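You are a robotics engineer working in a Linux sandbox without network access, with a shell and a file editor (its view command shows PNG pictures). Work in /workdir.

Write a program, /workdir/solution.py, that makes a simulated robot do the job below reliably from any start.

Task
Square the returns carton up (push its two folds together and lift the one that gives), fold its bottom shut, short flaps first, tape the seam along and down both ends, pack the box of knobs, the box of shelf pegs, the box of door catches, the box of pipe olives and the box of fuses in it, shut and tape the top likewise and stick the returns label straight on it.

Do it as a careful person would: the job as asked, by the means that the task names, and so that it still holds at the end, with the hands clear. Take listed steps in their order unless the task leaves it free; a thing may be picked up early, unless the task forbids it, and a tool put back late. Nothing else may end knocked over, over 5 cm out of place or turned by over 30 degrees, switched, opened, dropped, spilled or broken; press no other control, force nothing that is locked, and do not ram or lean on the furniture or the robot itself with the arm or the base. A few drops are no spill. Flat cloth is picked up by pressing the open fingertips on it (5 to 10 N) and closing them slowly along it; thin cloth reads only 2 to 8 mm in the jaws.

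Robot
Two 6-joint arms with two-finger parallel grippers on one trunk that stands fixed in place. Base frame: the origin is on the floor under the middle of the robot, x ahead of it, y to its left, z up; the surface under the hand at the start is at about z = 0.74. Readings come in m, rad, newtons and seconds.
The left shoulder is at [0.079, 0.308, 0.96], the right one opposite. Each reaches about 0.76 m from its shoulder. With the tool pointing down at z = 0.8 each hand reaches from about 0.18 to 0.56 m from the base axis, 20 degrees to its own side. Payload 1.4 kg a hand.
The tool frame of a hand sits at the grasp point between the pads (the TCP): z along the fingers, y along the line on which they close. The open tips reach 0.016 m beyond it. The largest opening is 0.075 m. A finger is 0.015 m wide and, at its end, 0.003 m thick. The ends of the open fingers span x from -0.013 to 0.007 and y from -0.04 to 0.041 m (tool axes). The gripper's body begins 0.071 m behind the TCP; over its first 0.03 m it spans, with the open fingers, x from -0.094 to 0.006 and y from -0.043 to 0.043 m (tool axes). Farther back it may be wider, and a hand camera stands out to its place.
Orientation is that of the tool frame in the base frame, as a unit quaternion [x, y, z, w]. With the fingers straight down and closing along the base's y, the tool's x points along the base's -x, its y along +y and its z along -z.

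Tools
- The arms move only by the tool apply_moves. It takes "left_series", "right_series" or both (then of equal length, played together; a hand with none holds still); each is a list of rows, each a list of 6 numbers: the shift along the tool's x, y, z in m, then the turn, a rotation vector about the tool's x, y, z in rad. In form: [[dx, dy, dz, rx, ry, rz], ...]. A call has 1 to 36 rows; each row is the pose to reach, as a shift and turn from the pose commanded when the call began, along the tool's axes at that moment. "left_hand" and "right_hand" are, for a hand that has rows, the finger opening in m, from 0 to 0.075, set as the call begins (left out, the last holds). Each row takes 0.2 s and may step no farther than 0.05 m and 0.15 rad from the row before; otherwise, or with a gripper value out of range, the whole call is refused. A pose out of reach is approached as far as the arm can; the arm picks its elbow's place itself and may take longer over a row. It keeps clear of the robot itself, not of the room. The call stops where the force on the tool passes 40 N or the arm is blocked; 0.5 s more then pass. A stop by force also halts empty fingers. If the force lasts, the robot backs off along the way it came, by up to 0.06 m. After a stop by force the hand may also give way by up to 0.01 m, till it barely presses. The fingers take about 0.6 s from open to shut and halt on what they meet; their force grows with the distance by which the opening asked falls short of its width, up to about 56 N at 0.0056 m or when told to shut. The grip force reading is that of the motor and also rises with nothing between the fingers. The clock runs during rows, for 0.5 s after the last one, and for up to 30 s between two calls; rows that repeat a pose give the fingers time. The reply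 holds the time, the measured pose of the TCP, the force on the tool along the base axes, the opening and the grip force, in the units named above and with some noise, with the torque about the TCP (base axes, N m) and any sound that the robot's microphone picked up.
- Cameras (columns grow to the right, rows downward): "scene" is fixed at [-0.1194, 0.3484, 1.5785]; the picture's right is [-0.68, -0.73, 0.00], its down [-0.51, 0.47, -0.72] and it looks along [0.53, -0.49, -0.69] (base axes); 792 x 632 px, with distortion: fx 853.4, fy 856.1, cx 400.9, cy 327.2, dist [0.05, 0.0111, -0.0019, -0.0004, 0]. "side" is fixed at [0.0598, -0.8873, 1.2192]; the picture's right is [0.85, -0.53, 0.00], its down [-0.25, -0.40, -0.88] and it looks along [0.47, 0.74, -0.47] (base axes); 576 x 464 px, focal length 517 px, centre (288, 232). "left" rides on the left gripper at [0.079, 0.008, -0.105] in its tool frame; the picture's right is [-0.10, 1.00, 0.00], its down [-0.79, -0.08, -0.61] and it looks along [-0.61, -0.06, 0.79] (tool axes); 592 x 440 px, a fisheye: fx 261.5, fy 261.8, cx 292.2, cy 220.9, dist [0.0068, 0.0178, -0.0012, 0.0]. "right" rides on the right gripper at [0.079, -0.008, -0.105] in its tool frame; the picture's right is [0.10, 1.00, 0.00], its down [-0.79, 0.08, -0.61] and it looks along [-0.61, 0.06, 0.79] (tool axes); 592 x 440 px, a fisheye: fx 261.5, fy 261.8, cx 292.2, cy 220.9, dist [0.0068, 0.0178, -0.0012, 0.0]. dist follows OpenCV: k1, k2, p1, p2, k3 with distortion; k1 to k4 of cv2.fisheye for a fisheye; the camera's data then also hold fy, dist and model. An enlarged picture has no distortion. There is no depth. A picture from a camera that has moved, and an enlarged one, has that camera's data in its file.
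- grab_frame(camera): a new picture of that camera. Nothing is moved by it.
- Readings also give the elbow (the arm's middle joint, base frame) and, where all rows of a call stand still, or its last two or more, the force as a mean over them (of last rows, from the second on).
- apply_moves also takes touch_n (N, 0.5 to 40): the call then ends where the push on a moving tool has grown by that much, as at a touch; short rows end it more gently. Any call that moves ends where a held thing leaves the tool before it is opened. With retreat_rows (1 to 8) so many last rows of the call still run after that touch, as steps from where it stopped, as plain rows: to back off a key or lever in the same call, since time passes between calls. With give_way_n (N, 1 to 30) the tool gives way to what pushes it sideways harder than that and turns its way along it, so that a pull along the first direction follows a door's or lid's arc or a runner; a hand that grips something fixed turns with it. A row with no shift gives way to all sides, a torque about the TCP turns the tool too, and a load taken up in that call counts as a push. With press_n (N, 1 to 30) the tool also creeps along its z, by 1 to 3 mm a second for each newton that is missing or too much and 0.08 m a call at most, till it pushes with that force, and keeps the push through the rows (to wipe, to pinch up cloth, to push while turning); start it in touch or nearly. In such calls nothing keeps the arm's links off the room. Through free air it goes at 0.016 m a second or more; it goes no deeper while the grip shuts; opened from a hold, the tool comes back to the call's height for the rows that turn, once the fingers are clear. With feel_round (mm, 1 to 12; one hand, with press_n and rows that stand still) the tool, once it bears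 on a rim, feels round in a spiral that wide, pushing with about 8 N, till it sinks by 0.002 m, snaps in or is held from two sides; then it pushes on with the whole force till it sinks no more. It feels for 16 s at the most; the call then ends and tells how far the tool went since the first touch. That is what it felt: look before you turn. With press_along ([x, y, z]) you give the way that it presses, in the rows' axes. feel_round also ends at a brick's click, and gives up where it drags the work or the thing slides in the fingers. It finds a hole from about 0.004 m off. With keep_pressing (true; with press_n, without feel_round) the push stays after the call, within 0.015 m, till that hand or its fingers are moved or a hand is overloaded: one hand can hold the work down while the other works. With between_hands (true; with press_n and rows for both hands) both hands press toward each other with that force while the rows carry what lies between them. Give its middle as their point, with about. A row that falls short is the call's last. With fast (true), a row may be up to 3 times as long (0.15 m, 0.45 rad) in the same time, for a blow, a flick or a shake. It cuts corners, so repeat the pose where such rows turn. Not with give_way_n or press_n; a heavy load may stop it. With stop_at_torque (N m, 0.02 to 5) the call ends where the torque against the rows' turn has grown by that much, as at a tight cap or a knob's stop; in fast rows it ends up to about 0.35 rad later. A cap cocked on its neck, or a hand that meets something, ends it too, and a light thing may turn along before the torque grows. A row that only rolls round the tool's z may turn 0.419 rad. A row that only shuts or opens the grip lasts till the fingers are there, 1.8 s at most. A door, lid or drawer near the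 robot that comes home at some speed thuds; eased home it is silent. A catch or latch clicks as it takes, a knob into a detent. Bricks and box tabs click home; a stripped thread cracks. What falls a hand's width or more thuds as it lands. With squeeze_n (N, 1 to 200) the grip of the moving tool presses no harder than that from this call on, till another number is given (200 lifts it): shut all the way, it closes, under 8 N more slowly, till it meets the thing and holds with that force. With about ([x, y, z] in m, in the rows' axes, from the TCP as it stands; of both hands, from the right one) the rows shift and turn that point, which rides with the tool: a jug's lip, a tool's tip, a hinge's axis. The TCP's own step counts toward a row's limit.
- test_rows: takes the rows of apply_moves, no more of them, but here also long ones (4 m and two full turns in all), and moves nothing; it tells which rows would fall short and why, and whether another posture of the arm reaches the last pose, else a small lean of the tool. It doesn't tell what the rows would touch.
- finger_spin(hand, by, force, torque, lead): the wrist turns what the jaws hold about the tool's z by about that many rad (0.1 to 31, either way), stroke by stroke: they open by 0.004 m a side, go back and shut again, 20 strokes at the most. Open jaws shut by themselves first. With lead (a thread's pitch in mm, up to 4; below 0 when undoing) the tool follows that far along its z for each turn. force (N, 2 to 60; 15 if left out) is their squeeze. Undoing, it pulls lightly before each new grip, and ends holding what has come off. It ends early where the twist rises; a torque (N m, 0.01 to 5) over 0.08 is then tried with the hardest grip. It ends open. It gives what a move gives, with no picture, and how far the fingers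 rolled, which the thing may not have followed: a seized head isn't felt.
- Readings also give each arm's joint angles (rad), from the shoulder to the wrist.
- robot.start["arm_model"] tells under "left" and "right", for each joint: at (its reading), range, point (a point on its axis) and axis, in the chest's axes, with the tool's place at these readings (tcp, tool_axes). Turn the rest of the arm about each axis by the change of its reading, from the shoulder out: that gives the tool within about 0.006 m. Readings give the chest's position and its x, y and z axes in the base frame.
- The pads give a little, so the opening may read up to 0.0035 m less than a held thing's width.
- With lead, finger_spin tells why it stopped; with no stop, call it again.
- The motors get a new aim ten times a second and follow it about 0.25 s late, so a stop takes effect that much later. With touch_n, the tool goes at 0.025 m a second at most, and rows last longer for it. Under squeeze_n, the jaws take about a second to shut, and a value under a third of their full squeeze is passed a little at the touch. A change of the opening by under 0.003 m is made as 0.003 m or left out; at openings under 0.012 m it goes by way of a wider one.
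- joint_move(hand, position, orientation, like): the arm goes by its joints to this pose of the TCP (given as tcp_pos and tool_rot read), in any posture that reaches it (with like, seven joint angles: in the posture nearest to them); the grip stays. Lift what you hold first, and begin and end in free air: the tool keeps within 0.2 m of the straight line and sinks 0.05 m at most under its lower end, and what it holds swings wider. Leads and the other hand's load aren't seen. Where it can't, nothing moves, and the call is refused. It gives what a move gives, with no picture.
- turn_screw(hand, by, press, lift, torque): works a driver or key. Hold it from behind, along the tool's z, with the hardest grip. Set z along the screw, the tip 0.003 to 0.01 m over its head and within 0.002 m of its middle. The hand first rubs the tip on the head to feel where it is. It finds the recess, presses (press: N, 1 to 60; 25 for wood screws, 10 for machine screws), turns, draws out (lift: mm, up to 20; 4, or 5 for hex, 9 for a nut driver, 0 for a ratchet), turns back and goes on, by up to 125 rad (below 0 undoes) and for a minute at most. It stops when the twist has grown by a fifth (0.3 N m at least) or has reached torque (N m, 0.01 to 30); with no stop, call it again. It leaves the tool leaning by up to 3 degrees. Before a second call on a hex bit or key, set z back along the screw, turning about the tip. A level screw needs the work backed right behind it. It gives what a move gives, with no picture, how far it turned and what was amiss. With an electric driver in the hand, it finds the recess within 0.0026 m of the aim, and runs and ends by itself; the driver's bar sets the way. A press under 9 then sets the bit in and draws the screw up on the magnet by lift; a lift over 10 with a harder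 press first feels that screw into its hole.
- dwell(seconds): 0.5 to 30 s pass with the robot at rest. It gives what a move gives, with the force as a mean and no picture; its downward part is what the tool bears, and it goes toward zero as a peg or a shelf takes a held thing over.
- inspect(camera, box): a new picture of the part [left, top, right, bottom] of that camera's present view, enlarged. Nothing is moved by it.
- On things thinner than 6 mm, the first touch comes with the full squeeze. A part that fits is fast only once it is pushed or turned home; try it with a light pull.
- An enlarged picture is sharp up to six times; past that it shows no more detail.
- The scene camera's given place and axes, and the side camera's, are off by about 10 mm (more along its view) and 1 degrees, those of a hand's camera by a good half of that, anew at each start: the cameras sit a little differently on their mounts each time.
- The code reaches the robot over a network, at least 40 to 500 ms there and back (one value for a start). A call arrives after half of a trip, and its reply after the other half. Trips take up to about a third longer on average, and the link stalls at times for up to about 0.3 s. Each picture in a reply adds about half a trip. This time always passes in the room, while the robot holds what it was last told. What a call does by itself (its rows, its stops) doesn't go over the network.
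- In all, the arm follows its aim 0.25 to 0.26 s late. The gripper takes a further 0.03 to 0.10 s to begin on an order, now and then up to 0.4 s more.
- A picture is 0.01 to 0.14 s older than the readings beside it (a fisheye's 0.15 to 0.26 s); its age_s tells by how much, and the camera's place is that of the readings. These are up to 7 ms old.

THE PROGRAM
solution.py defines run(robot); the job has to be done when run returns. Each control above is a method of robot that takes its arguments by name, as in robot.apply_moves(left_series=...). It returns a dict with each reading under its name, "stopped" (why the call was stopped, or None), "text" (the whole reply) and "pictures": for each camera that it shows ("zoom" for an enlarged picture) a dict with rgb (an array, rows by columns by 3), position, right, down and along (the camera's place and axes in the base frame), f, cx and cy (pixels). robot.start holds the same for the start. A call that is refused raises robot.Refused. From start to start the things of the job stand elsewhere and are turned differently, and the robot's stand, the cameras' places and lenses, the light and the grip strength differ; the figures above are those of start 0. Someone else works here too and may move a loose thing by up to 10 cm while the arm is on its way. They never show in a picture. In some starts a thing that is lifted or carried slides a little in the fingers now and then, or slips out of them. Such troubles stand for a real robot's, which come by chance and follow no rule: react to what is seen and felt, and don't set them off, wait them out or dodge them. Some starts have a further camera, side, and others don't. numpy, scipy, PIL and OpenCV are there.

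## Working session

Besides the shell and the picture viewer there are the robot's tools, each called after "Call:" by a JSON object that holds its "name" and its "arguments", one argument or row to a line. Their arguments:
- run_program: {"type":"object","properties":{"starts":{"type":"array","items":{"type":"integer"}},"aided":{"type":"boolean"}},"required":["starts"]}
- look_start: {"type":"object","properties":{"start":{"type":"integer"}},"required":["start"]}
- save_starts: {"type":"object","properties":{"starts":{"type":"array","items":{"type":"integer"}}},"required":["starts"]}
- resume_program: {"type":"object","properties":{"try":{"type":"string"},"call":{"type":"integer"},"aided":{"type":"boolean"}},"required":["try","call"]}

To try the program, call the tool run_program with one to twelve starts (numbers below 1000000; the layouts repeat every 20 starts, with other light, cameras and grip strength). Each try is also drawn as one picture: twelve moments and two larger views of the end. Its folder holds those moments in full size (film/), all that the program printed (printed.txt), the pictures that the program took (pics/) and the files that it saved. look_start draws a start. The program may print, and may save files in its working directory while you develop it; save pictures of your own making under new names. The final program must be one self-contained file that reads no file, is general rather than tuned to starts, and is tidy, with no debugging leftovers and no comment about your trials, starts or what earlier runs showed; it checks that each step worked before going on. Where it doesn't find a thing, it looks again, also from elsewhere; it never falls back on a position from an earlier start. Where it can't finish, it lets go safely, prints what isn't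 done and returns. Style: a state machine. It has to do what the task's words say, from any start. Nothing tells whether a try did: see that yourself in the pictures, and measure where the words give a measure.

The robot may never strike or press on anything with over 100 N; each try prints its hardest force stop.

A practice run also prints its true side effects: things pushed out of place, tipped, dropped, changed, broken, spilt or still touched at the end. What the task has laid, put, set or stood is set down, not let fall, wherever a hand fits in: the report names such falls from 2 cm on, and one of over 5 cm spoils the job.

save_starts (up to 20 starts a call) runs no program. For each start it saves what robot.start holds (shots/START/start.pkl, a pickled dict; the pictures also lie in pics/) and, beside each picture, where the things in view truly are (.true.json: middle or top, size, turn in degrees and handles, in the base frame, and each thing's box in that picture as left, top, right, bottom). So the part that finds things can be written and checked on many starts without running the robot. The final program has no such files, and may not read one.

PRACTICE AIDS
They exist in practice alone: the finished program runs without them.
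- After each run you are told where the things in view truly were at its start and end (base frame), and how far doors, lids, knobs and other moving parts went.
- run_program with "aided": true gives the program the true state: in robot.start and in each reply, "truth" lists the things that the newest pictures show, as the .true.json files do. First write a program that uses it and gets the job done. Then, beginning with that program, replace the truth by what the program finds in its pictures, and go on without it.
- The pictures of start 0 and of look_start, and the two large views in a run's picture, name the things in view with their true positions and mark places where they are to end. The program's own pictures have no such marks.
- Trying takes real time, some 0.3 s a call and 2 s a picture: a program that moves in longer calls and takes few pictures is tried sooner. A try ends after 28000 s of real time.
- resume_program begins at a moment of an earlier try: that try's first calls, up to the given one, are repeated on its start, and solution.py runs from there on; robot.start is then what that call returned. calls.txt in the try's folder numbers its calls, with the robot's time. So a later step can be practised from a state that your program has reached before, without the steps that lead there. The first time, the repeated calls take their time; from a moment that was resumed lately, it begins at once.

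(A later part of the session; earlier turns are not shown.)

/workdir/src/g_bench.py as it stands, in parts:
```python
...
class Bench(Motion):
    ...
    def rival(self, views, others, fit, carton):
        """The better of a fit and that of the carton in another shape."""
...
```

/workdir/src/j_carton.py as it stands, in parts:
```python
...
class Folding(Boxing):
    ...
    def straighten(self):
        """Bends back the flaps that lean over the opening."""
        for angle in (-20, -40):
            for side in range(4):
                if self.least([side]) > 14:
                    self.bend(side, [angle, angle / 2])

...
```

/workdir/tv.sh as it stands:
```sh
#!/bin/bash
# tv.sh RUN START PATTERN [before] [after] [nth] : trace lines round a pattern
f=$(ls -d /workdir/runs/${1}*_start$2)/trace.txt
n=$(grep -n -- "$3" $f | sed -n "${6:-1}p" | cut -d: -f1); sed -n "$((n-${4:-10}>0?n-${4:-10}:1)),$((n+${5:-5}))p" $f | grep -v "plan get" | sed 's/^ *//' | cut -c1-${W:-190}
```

```bash
cd /workdir
W=210 ./tv.sh 081 332 "left the tool" 3 42 | cut -c1-210
```

```text
[330] t=370.9 r p=[427,-701,813] e=[-3,1,-3] a=1 F=[1,-4,-5] w=22/59
taping [105] [30] 0.022 | 0.016 [-0.07 -0.  ] [ 0.57 -0.   -0.82] | 0.017 [-0.04   0.064] [ 0.68 -0.66 -0.31] | 0.017 [-0.07   0.048] [ 0.55 -0.76 -0.34]
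plan tape the carton where it stands: 0.0218 (1 of 1)
[332] t=374.1 r p=[492,-659,886] e=[0,0,0] a=0 F=[1,0,0] w=0 | stopped: stopped in row 7 (right hand): the held thing left the tool; the commanded pose is now the measured one
!!! TROUBLE BOTTOM_TAPE stopped in row 7 (right hand): the held thing left the tool
[335] t=376.5 l p=[416,43,1062] e=[0,0,0] a=0 F=[1,0,1] w=0 r p=[522,-631,941] e=[6,4,23] a=4 q=0.84/0.84 F=[1,-2,0] w=0
[336] t=377.7 l p=[416,43,1062] e=[0,0,0] a=0 F=[1,0,-1] w=0
[337] t=379.5 r p=[522,-631,941] e=[6,4,24] a=4 q=0.85/0.84 F=[0,0,-1] w=0
[339] t=381.4 r p=[494,-576,878] e=[1,1,-5] a=1 F=[2,-2,1] w=0
see find tape gun [342] sc+si+ri share 0.81 m 0.81 n 205 0.78/0.96/0.68 p [ 0.53  -0.66   0.768] yaw 40.5 TRUE [0.529, -0.653, 0.769] 41.0 0
=== BOTTOM_TAPE call 342 t=381.4 real 519
[344] t=387.0 l p=[437,75,1023] e=[0,0,0] a=0 F=[0,0,1] w=0 r p=[420,-304,983] e=[0,0,0] a=0 F=[0,-1,0] w=0
[346] t=388.5 l p=[438,81,1017] e=[-1,0,-1] a=0 F=[-1,0,1] w=0 r p=[403,-272,995] e=[-2,-2,-1] a=1 F=[2,-1,1] w=0
see watch [350] sc+si+le+ri share 0.90 m 0.90 n 864 0.94/0.94/0.78/0.97 p [ 0.454 -0.14   0.876] wall [ 0.39  -0.199  0.876] yaw -45.8 up 1.00 corner 88 flaps [92, 50, 89, 49] TRUE [0.391, -0.193, 0.876] yaw -4
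=== BOTTOM_TAPE call 350 t=388.5 real 529
see watch [354] sc+si+le+ri share 0.91 m 0.91 n 864 0.94/0.93/0.81/0.94 p [ 0.454 -0.14   0.876] wall [ 0.39  -0.199  0.876] yaw -45.8 up 1.00 corner 88 flaps [92, 50, 89, 49] TRUE [0.391, -0.193, 0.876] yaw -4
taping [105] [30] 0.022 | 0.016 [-0.07  0.  ] [ 0.57 -0.   -0.82] | 0.017 [-0.04   0.064] [ 0.65 -0.63 -0.42] | 0.017 [-0.07   0.048] [ 0.55 -0.76 -0.34]
gun to [ 0.624 -0.666  0.769] 19.0 0.005 0.043 [-0.195] [0.] [-1] [-28.]
[356] t=394.1 r p=[474,-681,834] e=[0,-1,1] a=0 F=[0,-1,0] w=54
see confirm tape gun [359] sc+si+ri share 0.82 m 0.82 n 249 0.92/0.90/0.56 p [ 0.527 -0.661  0.768] yaw 40.4 TRUE [0.529, -0.653, 0.769] 41.0 0
[360] t=395.6 r p=[478,-692,808] e=[-2,-1,2] a=1 F=[-3,2,0] w=54
[361] t=396.6 r p=[482,-693,806] e=[2,-2,0] a=0 F=[0,0,0] w=54
[362] t=397.7 r p=[497,-711,785] e=[5,-6,15] a=2 F=[-4,3,3] w=54
[363] t=398.9 r p=[476,-690,810] e=[-1,-3,-5] a=0 F=[2,-3,-1] w=54
!!! TROUBLE BOTTOM_TAPE the right hand doesn't get down round the tape gun
[364] t=399.7 l p=[437,82,1015] e=[-1,0,0] a=0 F=[0,0,1] w=0 r p=[476,-691,811] e=[0,-1,1] a=0 F=[0,0,0] w=54
[365] t=400.9 r p=[476,-692,810] e=[0,-2,0] a=0 F=[-1,0,1] w=62
[366] t=402.1 r p=[468,-678,861] e=[1,1,-7] a=0 F=[1,-2,0] w=62
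=== BOTTOM_TAPE call 366 t=402.1 real 545
[368] t=406.8 l p=[438,81,1013] e=[-1,1,-4] a=1 F=[-2,-1,0] w=0 r p=[389,-251,1007] e=[0,-3,-2] a=0 F=[2,-1,0] w=62
see watch [372] sc+si+le+ri share 0.89 m 0.89 n 933 0.94/0.88/0.82/0.91 p [ 0.454 -0.14   0.876] wall [ 0.39  -0.199  0.876] yaw -45.8 up 1.00 corner 88 flaps [93, 51, 89, 50] TRUE [0.391, -0.193, 0.876] yaw -4
=== BOTTOM_TAPE call 372 t=406.8 real 557
see watch [376] sc+si+le+ri share 0.89 m 0.89 n 933 0.95/0.89/0.81/0.88 p [ 0.454 -0.14   0.876] wall [ 0.39  -0.199  0.876] yaw -45.8 up 1.00 corner 88 flaps [93, 51, 89, 50] TRUE [0.391, -0.193, 0.876] yaw -4
taping [105] [30] 0.022 | 0.016 [-0.07 -0.  ] [ 0.57 -0.   -0.82] | 0.017 [-0.04   0.064] [ 0.56 -0.77 -0.31] | 0.017 [-0.07   0.048] [ 0.55 -0.76 -0.34]
gun to [ 0.624 -0.666  0.769] 19.0 0.005 0.044 [-0.195] [0.] [-1] [-28.]
[378] t=415.0 r p=[470,-680,835] e=[-1,0,3] a=0 F=[-1,1,0] w=54
see confirm tape gun [381] sc+si+ri share 0.83 m 0.83 n 247 0.93/0.56/0.88 p [ 0.533 -0.662  0.769] yaw 39.9 TRUE [0.537, -0.654, 0.769] 40.0 0
[382] t=416.5 r p=[486,-691,809] e=[0,0,3] a=1 F=[-3,2,0] w=54
[383] t=417.5 r p=[486,-691,806] e=[-1,0,-1] a=0 F=[-2,1,1] w=54
[384] t=418.6 r p=[501,-712,784] e=[3,-6,14] a=2 F=[-7,3,4] w=54
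[385] t=420.0 r p=[483,-689,806] e=[-1,-2,-9] a=1 F=[0,0,-1] w=54
!!! TROUBLE BOTTOM_TAPE the right hand doesn't get down round the tape gun
[386] t=420.8 l p=[438,81,1013] e=[0,0,-1] a=0 F=[1,-1,2] w=0 r p=[483,-691,805] e=[0,-1,-1] a=0 F=[-2,2,1] w=54
[387] t=422.2 r p=[483,-690,804] e=[0,-1,-2] a=1 F=[-3,2,0] w=62
[388] t=423.6 r p=[473,-679,859] e=[-1,-1,-6] a=1 F=[3,-4,0] w=62
=== BOTTOM_TAPE call 388 t=423.6 real 575
```

```bash
cd /workdir; sed -n '/^class Taping/,/def hold_flaps/p' src/k_tape.py | head -150; sed -n '/^class Gun/,/^LENGTH/p' src/d_things.py; grep -n "^GUN_\|^HANDLE\|^HUB" src/d_things.py
```

```text
class Taping(Folding):
    def rate_handle(self, poses):
        """How well the right hand can come down on the lying gun in each of some poses."""
        return self.rate("right", chained(over(poses, 0.07), poses), HANDLE_OPENING, ("table", GUN), gripped=self.room["table"])

    def free_for_gun(self, ways):
        """For each row of places, whether the gun can go through them; it may be touching something now."""
        gun = self.things[GUN]
        room = self.room_at(gun, np.concatenate([gun.T[None], ways.reshape(-1, 4, 4)]), [GUN])
        return room[1:].reshape(ways.shape[:2]).min(1) > min(room[0] - 0.004, 0.004)

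    def tow_gun(self, goal):
        """Draws the gun by a fingertip behind the boss of its hub, so that its handle comes nearer to a goal."""
        gun, arm = self.things[GUN], self.arms["right"]
        hub, way = at(gun.T, HUB + 0.026 * Z), at(goal, HANDLE) - at(gun.T, HANDLE)
        aside, far, turn, lean = (v[:, 0] for v in choices(rad(np.arange(-90, 91, 30)), (0.04, 0.07, 0.1), rad([-20, 0, 20]),
                                                           rad(np.arange(0, 66, 5))))
        ahead = heading(yaw_of(way) + aside)
        start, pull = tip_at(hub - 0.022 * ahead, aimed(yaw_of(hub - SHOULDER["right"]) + turn, lean)), times(far, ahead)
        poses = np.stack([raised(start, 0.035), start, shifted(start, pull)], 1)
        room = self.rate("right", poses, but=[GUN])
        free = self.free_for_gun(shifted(gun.T, times(vec(0.5, 1), pull[:, None])))
        score = 1 - norm(way - pull) + 2 * np.minimum(room, 0.012) - 0.01 * lean + 5 * self.whim(len(room))
        k = best(np.where(free & (room > 0.002), score, -1), "reach the gun")
        note("  tow", pull[k].round(3), deg(lean[k]), room[k].round(3))  # DEV
        self.approach("right", poses[k], 0)
        if not self.confirm(GUN, "right"):
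            raise Moved("the tape gun isn't where it was thought to be")
        _, start, end = shifted(poses[k], at(self.things[GUN].T, HUB) - at(gun.T, HUB))
        self.move({"right": raised(start, 0.015)})
        self.settle("right")
        self.move({"right": raised(start, -0.004)}, speed=0.04)
        self.move({"right": Path(chained(start, start, end), times(vec(0, 3, 3), ahead[k]) - 4 * Z)}, speed=0.05, hold=1)
        self.move({"right": raised(arm.now, vec(0, 0.05))})
        self.enter(GUN, self.things[GUN].placed(shifted(self.things[GUN].T, pull[k])))
        self.confirm(GUN, "right")

    def shift_gun(self, places, worth):
        """Takes the gun to the best of some places, or part of the way there: close over the table, or,
        if only a canted hand reaches it, along the table in a grip too light to roll it. Where no grip
        will do, it is towed."""
        def way(place, share):
            return between(gun.T @ pose(HANDLE), place @ pose(HANDLE), share) @ pose(-HANDLE)

        gun, arm, shares, stages = self.things[GUN], self.arms["right"], vec(1, 0.65, 0.35), vec(0.25, 0.5, 0.75)
        keep = np.argsort(-worth)[:150]
        goal = places[keep[0]] if len(keep) else self.taken_from.get(GUN, gun.T)
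        places, worth = way(places[keep, None], shares).reshape(-1, 4, 4), (worth[keep, None] - 0.1 * (1 - shares)).ravel()
        free = self.free_for_gun(way(places[:, None], np.append(stages, 1)))
        places, worth = places[free], worth[free]
        place, lean, side, cant = choices((-0.195, -0.235, -0.275), rad([-34, -22, -10, 0, 10, 22, 34, 46]), (1, -1),
                                          rad([0, -12, -28, -42, -54, 12, 28, 42]))
        grips = handle_grip(place, lean, side, cant)
        picks = self.rate_handle(gun.T @ grips)
        picks[gaps_of(arm.balls(arm.linkage.inverse(gun.T @ grips[:, 0])[0], 0.02), [], gripped=gun.bounds()) < -0.008] = -1
        ease = 1.5 * np.minimum(picks, 0.016) + (0.2 * place - 0.04 * np.abs(cant) - 0.015 * np.abs(lean))[:, 0] + self.whim(len(picks))
        plans = []
        for i in [i for i in np.argsort(-ease) if picks[i] > 0.003 and len(places)]:
            room = np.minimum(self.rate_handle(places[:, None] @ grips[i]),
                              self.rate("right", way(places[:, None], stages) @ grips[i], 0.02, ("table", GUN)))
            score = np.where(room > 0.003, ease[i] + np.minimum(room, 0.014) + worth + 1, -1)
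            if score.max() > 0:
                plans.append((score.max(), i, np.argmax(score)))
            if len(plans) == 10:
                break
        if not plans:
            return self.tow_gun(goal)
        _, i, k = max(plans)
        note("  gun to", origin(places[k]).round(3), deg(yaw_of(axis(places[k], 0))).round(), worth[k].round(3), picks[i].round(3), place[i], deg(lean[i]), side[i], deg(cant[i]))  # DEV
        dragged = abs(cant[i, 0]) > rad(20)
        self.grasp("right", GUN, grips[i, 0], HANDLE_OPENING, squeeze=18 if dragged else None)
        gun = self.things[GUN]
        poses = way(places[k], np.linspace(0, 1, 9)) @ grips[i, 0]
        if dragged:
            arm.weight = 0.0
            self.move({"right": Path(poses, 2 * unit(origin(poses[-1]) - origin(poses[0])), NOWHERE)}, speed=0.06, turn=0.35, hold=1)
        else:
            self.move({"right": raised(poses, 0.012)}, speed=0.08, turn=0.5, hold=1)
        self.leave("right", places[k], HANDLE_OPENING)

    def gun_places(self, reach, turns):
        """Free places for the gun round the one where it was found, and how far they are from that."""
        line = np.linspace(-reach, reach, 15 if reach > 0.03 else 5)
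        dx, dy, turn = choices(line, line, turns)
        middle = self.taken_from.get(GUN, self.things[GUN].T) @ pose(GUN_MIDDLE)
        places = (shifted(middle, vec(dx, dy, 0)) @ pose(R=rot(Z, turn)) @ pose(-GUN_MIDDLE))[:, 0]
        zone = [block(site, LENGTH + 0.3, WIDTH + 0.15, 0.3) for site in (self.bottom_site, self.top_site) if reach > 0.03]
        free = self.room_at(self.things[GUN], places, [GUN], zone) > 0.015
        return places[free], (np.hypot(dx, dy) + 0.08 * np.abs(turn))[free, 0]

    def resting_places(self):
        """Places where the gun can be taken and laid down in the working grip."""
        places, far = self.gun_places(0.22, rad(np.arange(0, 101, 10)))
        room = self.rate_handle(places[:, None] @ WORKING_GRIP)
        return places[room > 0.008], (np.minimum(room, 0.018) - 0.1 * far)[room > 0.008]

    def berth(self):
        """The room that the gun needs on its way to the best of those places."""
        gun, (places, worth) = self.things[GUN], self.resting_places()
        way = between(gun.T, places[np.argmax(worth)], vec(0.5, 1)) if len(places) else []
        return [(T, half + 0.02) for place in way for T, half in gun.placed(place).bounds()]

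    def take_gun(self):
        for _ in range(6):
            if self.rate_handle(self.things[GUN].T @ WORKING_GRIP[None, None])[0] < 0.004:
                self.shift_gun(*self.resting_places())
        self.pick("right", GUN, WORKING_GRIP, HANDLE_OPENING)

    def lay_gun(self):
        places, worth = self.resting_places()
        self.put("right", places[best(worth + 1, "lay the gun down")], HANDLE_OPENING)

    def stow_gun(self):
        """Puts the gun back as it was found."""
        for _ in range(6):
            distance, angle = gap(self.things[GUN].T @ pose(GUN_MIDDLE), self.taken_from[GUN] @ pose(GUN_MIDDLE))
            if distance < 0.026 and angle < rad(14):
                return
            places, far = self.gun_places(0.014, rad([-8, -4, 0, 4, 8]))
            self.shift_gun(places, -0.6 * far)
        raise Trouble("the gun isn't back in its place")

    def plan_taping(self, carton):
        """The gun's tilts at the two ends, and the left hand's holds: across the seam, beside it, and behind the gun.
        The last has to be near the middle, or the gun would spin the carton round it."""
        shut, right, left = carton.folded(range(4), SHUT), self.arms["right"], self.arms["left"]
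        gun, in_hand = Gun(), inv(WORKING_GRIP)
        held = np.column_stack([at(in_hand, gun.balls()[:, :3]), gun.balls()[:, 3]])
        first, last = choices((95, 100, 105, 110), (20, 25, 30, 35))
        x, z, tilt, push = gun_way(first[:, 0], last[:, 0])
        poses = gun_at(carton, x, z, tilt) @ WORKING_GRIP
        wrench = (Path(poses, np.tile(along(carton.T, push), (len(poses), 1)), origin(in_hand)).wrench
                  + Path(poses, (gun.weight - right.weight) * Z, at(in_hand, gun.middle)).wrench).reshape(len(poses), -1, 6)
        room = self.rate("right", poses, 0.02, ["carton", GUN], touched=shut.blocks(), held=held, wrench=wrench)
        k = int(np.argmax(np.minimum(room, 0.015) - 0.0002 * (np.abs(first - 105) + np.abs(last - 30))[:, 0]))
        postures = right.bearing(poses[k], wrench[k])
        (middles, radii), (commanded, _) = (right.linkage.balls(Q, 0.02, held) for Q in postures)

        def hold(poses, width, force, stages, cost, **exempt):
            """The robot keeps the arms apart as they are commanded, which is well ahead of where they press."""
            other = middles[stages].reshape(-1, 3), np.tile(radii, len(middles[stages]))
            wrench = np.append(along(carton.T, force), NOWHERE)
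            room = np.minimum(self.rate("left", chained(raised(poses, 0.073), poses), width, ["carton", GUN], other=other, **exempt),
                              self.rate("left", poses, width, list(self.room), wrench=wrench))
            told = left.bearing(poses[:, 0], wrench)[1]
            strain = left.strain(poses[:, 0], told)
            room, fine = np.minimum(room, 0.1 - 0.095 * strain), room > -0.01
            told_other = commanded[stages, :FINGERS.stop].reshape(-1, 3), np.tile(radii[:FINGERS.stop], len(middles[stages]))
            for Q in (told[fine], left.linkage.inverse(raised(poses[fine, 0], 0.035))[0]):
                P, sizes = left.balls(Q)
class Gun(Thing):
    round = (1, 2)
    heart = HUB
    period = 2 * math.pi
    weight, middle, squeeze, play = 4.0, GUN_MIDDLE, 200, 0.0025

    def __init__(self):
        super().__init__(pose((0, 0, TABLE + GUN_HEIGHT)), (0.31, 0.02, 0.058), RED)

    def blocks(self):
        return [block(self.T @ pose(HANDLE), 0.124, 0.019, 0.028),
                block(self.T @ pose(HUB), 0.073, 0.073, 0.05), block(self.T @ pose(HUB), 0.1075, 0.1075, 0.048)]

    def bounds(self):
        return [block(self.T @ pose(HANDLE), 0.124, 0.02, 0.03), block(self.T @ pose((-0.072, 0.05, 0)), 0.168, 0.124, 0.058)]

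    def balls(self):
        return np.array([(0, 0, z, 0.013) for z in (-0.016, 0.016)] + [(-0.035, 0.015, 0, 0.026)]
                        + [(*(HUB + 0.027 * heading(a)), 0.031) for a in np.arange(6) * math.pi / 3]
                        + [(x, HANDLE[1], 0, 0.018) for x in (-0.18, -0.215, -0.25, -0.282)])

    def likeness(self, inner, outer, part):
        return np.where(part == 2, TAPE(inner), RED(inner) * (1 - RED(outer)))

    def merit(self, fit):
        """The roll looks alike from all sides, so the handle has to be seen."""
        handle = np.concatenate(fit.met)[fit.part == 0] > 0.3
        return min(fit.share, 0.2 + handle.sum() / (len(handle) + 2))


class HeldGun(Gun):
    """The gun in the fingers. It is moved along its own axes, and turned about the grip."""

    def __init__(self, tool, grip):
        super().__init__()
        self.T, self.pivot = tool @ inv(grip), pose(origin(grip))

    def moved(self, by):
        return self.placed(self.T @ nudged(self.pivot, by) @ inv(self.pivot))


# The carton's frame: origin in the middle between its walls, x along the long walls, z along the tube.
# Sides 0 to 3 face +x, +y, -x and -y. Ends are 1 (toward +z) and -1. A flap's angle is 0 when it
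# stands straight and a right angle when it is shut.
LENGTH, WIDTH, BOARD = 0.24, 0.17, 0.0036
69:GUN_HEIGHT, ROLLER = 0.029, 0.012
70:GUN_MIDDLE, HANDLE, HUB = vec(-0.14, 0.045, 0), vec(-0.233, 0.0335, 0), vec(-0.106, 0.059, 0)
```

```bash
cd /workdir && ls && wc -l src/*.py && ls runs | tail -30
```

```text
__pycache__
allmock.sh
bak
devlib.py
ed.py
exp
final.py
go.sh
last.sh
lib.py
m.py
mk.sh
mock.py
old
pics
py
runs
rv.py
see.sh
shots
smoke.py
solution.py
src
st.sh
start0
svall.sh
tmp
tools_montage.py
tr.sh
tv.sh
   316 src/a_geom.py
   115 src/b_room.py
   313 src/c_motion.py
   276 src/d_things.py
   260 src/e_sight.py
   210 src/f_eyes.py
   339 src/g_bench.py
   128 src/h_survey.py
   275 src/i_boxes.py
   545 src/j_carton.py
   409 src/k_tape.py
   121 src/l_label.py
   146 src/m_job.py
    84 src/z_dev.py
  3537 total
074_start268
075_start268
076_start268
077_start300
077_start301
077_start302
077_start303
077_start304
077_start305
077_start326
077_start327
077_start328
077_start329
077_start330
077_start331
078_start268
079_start268
080_start268
081_start316
081_start317
081_start318
081_start319
081_start322
081_start332
081_start333
081_start334
081_start335
081_start346
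081_start351
081_start368
```

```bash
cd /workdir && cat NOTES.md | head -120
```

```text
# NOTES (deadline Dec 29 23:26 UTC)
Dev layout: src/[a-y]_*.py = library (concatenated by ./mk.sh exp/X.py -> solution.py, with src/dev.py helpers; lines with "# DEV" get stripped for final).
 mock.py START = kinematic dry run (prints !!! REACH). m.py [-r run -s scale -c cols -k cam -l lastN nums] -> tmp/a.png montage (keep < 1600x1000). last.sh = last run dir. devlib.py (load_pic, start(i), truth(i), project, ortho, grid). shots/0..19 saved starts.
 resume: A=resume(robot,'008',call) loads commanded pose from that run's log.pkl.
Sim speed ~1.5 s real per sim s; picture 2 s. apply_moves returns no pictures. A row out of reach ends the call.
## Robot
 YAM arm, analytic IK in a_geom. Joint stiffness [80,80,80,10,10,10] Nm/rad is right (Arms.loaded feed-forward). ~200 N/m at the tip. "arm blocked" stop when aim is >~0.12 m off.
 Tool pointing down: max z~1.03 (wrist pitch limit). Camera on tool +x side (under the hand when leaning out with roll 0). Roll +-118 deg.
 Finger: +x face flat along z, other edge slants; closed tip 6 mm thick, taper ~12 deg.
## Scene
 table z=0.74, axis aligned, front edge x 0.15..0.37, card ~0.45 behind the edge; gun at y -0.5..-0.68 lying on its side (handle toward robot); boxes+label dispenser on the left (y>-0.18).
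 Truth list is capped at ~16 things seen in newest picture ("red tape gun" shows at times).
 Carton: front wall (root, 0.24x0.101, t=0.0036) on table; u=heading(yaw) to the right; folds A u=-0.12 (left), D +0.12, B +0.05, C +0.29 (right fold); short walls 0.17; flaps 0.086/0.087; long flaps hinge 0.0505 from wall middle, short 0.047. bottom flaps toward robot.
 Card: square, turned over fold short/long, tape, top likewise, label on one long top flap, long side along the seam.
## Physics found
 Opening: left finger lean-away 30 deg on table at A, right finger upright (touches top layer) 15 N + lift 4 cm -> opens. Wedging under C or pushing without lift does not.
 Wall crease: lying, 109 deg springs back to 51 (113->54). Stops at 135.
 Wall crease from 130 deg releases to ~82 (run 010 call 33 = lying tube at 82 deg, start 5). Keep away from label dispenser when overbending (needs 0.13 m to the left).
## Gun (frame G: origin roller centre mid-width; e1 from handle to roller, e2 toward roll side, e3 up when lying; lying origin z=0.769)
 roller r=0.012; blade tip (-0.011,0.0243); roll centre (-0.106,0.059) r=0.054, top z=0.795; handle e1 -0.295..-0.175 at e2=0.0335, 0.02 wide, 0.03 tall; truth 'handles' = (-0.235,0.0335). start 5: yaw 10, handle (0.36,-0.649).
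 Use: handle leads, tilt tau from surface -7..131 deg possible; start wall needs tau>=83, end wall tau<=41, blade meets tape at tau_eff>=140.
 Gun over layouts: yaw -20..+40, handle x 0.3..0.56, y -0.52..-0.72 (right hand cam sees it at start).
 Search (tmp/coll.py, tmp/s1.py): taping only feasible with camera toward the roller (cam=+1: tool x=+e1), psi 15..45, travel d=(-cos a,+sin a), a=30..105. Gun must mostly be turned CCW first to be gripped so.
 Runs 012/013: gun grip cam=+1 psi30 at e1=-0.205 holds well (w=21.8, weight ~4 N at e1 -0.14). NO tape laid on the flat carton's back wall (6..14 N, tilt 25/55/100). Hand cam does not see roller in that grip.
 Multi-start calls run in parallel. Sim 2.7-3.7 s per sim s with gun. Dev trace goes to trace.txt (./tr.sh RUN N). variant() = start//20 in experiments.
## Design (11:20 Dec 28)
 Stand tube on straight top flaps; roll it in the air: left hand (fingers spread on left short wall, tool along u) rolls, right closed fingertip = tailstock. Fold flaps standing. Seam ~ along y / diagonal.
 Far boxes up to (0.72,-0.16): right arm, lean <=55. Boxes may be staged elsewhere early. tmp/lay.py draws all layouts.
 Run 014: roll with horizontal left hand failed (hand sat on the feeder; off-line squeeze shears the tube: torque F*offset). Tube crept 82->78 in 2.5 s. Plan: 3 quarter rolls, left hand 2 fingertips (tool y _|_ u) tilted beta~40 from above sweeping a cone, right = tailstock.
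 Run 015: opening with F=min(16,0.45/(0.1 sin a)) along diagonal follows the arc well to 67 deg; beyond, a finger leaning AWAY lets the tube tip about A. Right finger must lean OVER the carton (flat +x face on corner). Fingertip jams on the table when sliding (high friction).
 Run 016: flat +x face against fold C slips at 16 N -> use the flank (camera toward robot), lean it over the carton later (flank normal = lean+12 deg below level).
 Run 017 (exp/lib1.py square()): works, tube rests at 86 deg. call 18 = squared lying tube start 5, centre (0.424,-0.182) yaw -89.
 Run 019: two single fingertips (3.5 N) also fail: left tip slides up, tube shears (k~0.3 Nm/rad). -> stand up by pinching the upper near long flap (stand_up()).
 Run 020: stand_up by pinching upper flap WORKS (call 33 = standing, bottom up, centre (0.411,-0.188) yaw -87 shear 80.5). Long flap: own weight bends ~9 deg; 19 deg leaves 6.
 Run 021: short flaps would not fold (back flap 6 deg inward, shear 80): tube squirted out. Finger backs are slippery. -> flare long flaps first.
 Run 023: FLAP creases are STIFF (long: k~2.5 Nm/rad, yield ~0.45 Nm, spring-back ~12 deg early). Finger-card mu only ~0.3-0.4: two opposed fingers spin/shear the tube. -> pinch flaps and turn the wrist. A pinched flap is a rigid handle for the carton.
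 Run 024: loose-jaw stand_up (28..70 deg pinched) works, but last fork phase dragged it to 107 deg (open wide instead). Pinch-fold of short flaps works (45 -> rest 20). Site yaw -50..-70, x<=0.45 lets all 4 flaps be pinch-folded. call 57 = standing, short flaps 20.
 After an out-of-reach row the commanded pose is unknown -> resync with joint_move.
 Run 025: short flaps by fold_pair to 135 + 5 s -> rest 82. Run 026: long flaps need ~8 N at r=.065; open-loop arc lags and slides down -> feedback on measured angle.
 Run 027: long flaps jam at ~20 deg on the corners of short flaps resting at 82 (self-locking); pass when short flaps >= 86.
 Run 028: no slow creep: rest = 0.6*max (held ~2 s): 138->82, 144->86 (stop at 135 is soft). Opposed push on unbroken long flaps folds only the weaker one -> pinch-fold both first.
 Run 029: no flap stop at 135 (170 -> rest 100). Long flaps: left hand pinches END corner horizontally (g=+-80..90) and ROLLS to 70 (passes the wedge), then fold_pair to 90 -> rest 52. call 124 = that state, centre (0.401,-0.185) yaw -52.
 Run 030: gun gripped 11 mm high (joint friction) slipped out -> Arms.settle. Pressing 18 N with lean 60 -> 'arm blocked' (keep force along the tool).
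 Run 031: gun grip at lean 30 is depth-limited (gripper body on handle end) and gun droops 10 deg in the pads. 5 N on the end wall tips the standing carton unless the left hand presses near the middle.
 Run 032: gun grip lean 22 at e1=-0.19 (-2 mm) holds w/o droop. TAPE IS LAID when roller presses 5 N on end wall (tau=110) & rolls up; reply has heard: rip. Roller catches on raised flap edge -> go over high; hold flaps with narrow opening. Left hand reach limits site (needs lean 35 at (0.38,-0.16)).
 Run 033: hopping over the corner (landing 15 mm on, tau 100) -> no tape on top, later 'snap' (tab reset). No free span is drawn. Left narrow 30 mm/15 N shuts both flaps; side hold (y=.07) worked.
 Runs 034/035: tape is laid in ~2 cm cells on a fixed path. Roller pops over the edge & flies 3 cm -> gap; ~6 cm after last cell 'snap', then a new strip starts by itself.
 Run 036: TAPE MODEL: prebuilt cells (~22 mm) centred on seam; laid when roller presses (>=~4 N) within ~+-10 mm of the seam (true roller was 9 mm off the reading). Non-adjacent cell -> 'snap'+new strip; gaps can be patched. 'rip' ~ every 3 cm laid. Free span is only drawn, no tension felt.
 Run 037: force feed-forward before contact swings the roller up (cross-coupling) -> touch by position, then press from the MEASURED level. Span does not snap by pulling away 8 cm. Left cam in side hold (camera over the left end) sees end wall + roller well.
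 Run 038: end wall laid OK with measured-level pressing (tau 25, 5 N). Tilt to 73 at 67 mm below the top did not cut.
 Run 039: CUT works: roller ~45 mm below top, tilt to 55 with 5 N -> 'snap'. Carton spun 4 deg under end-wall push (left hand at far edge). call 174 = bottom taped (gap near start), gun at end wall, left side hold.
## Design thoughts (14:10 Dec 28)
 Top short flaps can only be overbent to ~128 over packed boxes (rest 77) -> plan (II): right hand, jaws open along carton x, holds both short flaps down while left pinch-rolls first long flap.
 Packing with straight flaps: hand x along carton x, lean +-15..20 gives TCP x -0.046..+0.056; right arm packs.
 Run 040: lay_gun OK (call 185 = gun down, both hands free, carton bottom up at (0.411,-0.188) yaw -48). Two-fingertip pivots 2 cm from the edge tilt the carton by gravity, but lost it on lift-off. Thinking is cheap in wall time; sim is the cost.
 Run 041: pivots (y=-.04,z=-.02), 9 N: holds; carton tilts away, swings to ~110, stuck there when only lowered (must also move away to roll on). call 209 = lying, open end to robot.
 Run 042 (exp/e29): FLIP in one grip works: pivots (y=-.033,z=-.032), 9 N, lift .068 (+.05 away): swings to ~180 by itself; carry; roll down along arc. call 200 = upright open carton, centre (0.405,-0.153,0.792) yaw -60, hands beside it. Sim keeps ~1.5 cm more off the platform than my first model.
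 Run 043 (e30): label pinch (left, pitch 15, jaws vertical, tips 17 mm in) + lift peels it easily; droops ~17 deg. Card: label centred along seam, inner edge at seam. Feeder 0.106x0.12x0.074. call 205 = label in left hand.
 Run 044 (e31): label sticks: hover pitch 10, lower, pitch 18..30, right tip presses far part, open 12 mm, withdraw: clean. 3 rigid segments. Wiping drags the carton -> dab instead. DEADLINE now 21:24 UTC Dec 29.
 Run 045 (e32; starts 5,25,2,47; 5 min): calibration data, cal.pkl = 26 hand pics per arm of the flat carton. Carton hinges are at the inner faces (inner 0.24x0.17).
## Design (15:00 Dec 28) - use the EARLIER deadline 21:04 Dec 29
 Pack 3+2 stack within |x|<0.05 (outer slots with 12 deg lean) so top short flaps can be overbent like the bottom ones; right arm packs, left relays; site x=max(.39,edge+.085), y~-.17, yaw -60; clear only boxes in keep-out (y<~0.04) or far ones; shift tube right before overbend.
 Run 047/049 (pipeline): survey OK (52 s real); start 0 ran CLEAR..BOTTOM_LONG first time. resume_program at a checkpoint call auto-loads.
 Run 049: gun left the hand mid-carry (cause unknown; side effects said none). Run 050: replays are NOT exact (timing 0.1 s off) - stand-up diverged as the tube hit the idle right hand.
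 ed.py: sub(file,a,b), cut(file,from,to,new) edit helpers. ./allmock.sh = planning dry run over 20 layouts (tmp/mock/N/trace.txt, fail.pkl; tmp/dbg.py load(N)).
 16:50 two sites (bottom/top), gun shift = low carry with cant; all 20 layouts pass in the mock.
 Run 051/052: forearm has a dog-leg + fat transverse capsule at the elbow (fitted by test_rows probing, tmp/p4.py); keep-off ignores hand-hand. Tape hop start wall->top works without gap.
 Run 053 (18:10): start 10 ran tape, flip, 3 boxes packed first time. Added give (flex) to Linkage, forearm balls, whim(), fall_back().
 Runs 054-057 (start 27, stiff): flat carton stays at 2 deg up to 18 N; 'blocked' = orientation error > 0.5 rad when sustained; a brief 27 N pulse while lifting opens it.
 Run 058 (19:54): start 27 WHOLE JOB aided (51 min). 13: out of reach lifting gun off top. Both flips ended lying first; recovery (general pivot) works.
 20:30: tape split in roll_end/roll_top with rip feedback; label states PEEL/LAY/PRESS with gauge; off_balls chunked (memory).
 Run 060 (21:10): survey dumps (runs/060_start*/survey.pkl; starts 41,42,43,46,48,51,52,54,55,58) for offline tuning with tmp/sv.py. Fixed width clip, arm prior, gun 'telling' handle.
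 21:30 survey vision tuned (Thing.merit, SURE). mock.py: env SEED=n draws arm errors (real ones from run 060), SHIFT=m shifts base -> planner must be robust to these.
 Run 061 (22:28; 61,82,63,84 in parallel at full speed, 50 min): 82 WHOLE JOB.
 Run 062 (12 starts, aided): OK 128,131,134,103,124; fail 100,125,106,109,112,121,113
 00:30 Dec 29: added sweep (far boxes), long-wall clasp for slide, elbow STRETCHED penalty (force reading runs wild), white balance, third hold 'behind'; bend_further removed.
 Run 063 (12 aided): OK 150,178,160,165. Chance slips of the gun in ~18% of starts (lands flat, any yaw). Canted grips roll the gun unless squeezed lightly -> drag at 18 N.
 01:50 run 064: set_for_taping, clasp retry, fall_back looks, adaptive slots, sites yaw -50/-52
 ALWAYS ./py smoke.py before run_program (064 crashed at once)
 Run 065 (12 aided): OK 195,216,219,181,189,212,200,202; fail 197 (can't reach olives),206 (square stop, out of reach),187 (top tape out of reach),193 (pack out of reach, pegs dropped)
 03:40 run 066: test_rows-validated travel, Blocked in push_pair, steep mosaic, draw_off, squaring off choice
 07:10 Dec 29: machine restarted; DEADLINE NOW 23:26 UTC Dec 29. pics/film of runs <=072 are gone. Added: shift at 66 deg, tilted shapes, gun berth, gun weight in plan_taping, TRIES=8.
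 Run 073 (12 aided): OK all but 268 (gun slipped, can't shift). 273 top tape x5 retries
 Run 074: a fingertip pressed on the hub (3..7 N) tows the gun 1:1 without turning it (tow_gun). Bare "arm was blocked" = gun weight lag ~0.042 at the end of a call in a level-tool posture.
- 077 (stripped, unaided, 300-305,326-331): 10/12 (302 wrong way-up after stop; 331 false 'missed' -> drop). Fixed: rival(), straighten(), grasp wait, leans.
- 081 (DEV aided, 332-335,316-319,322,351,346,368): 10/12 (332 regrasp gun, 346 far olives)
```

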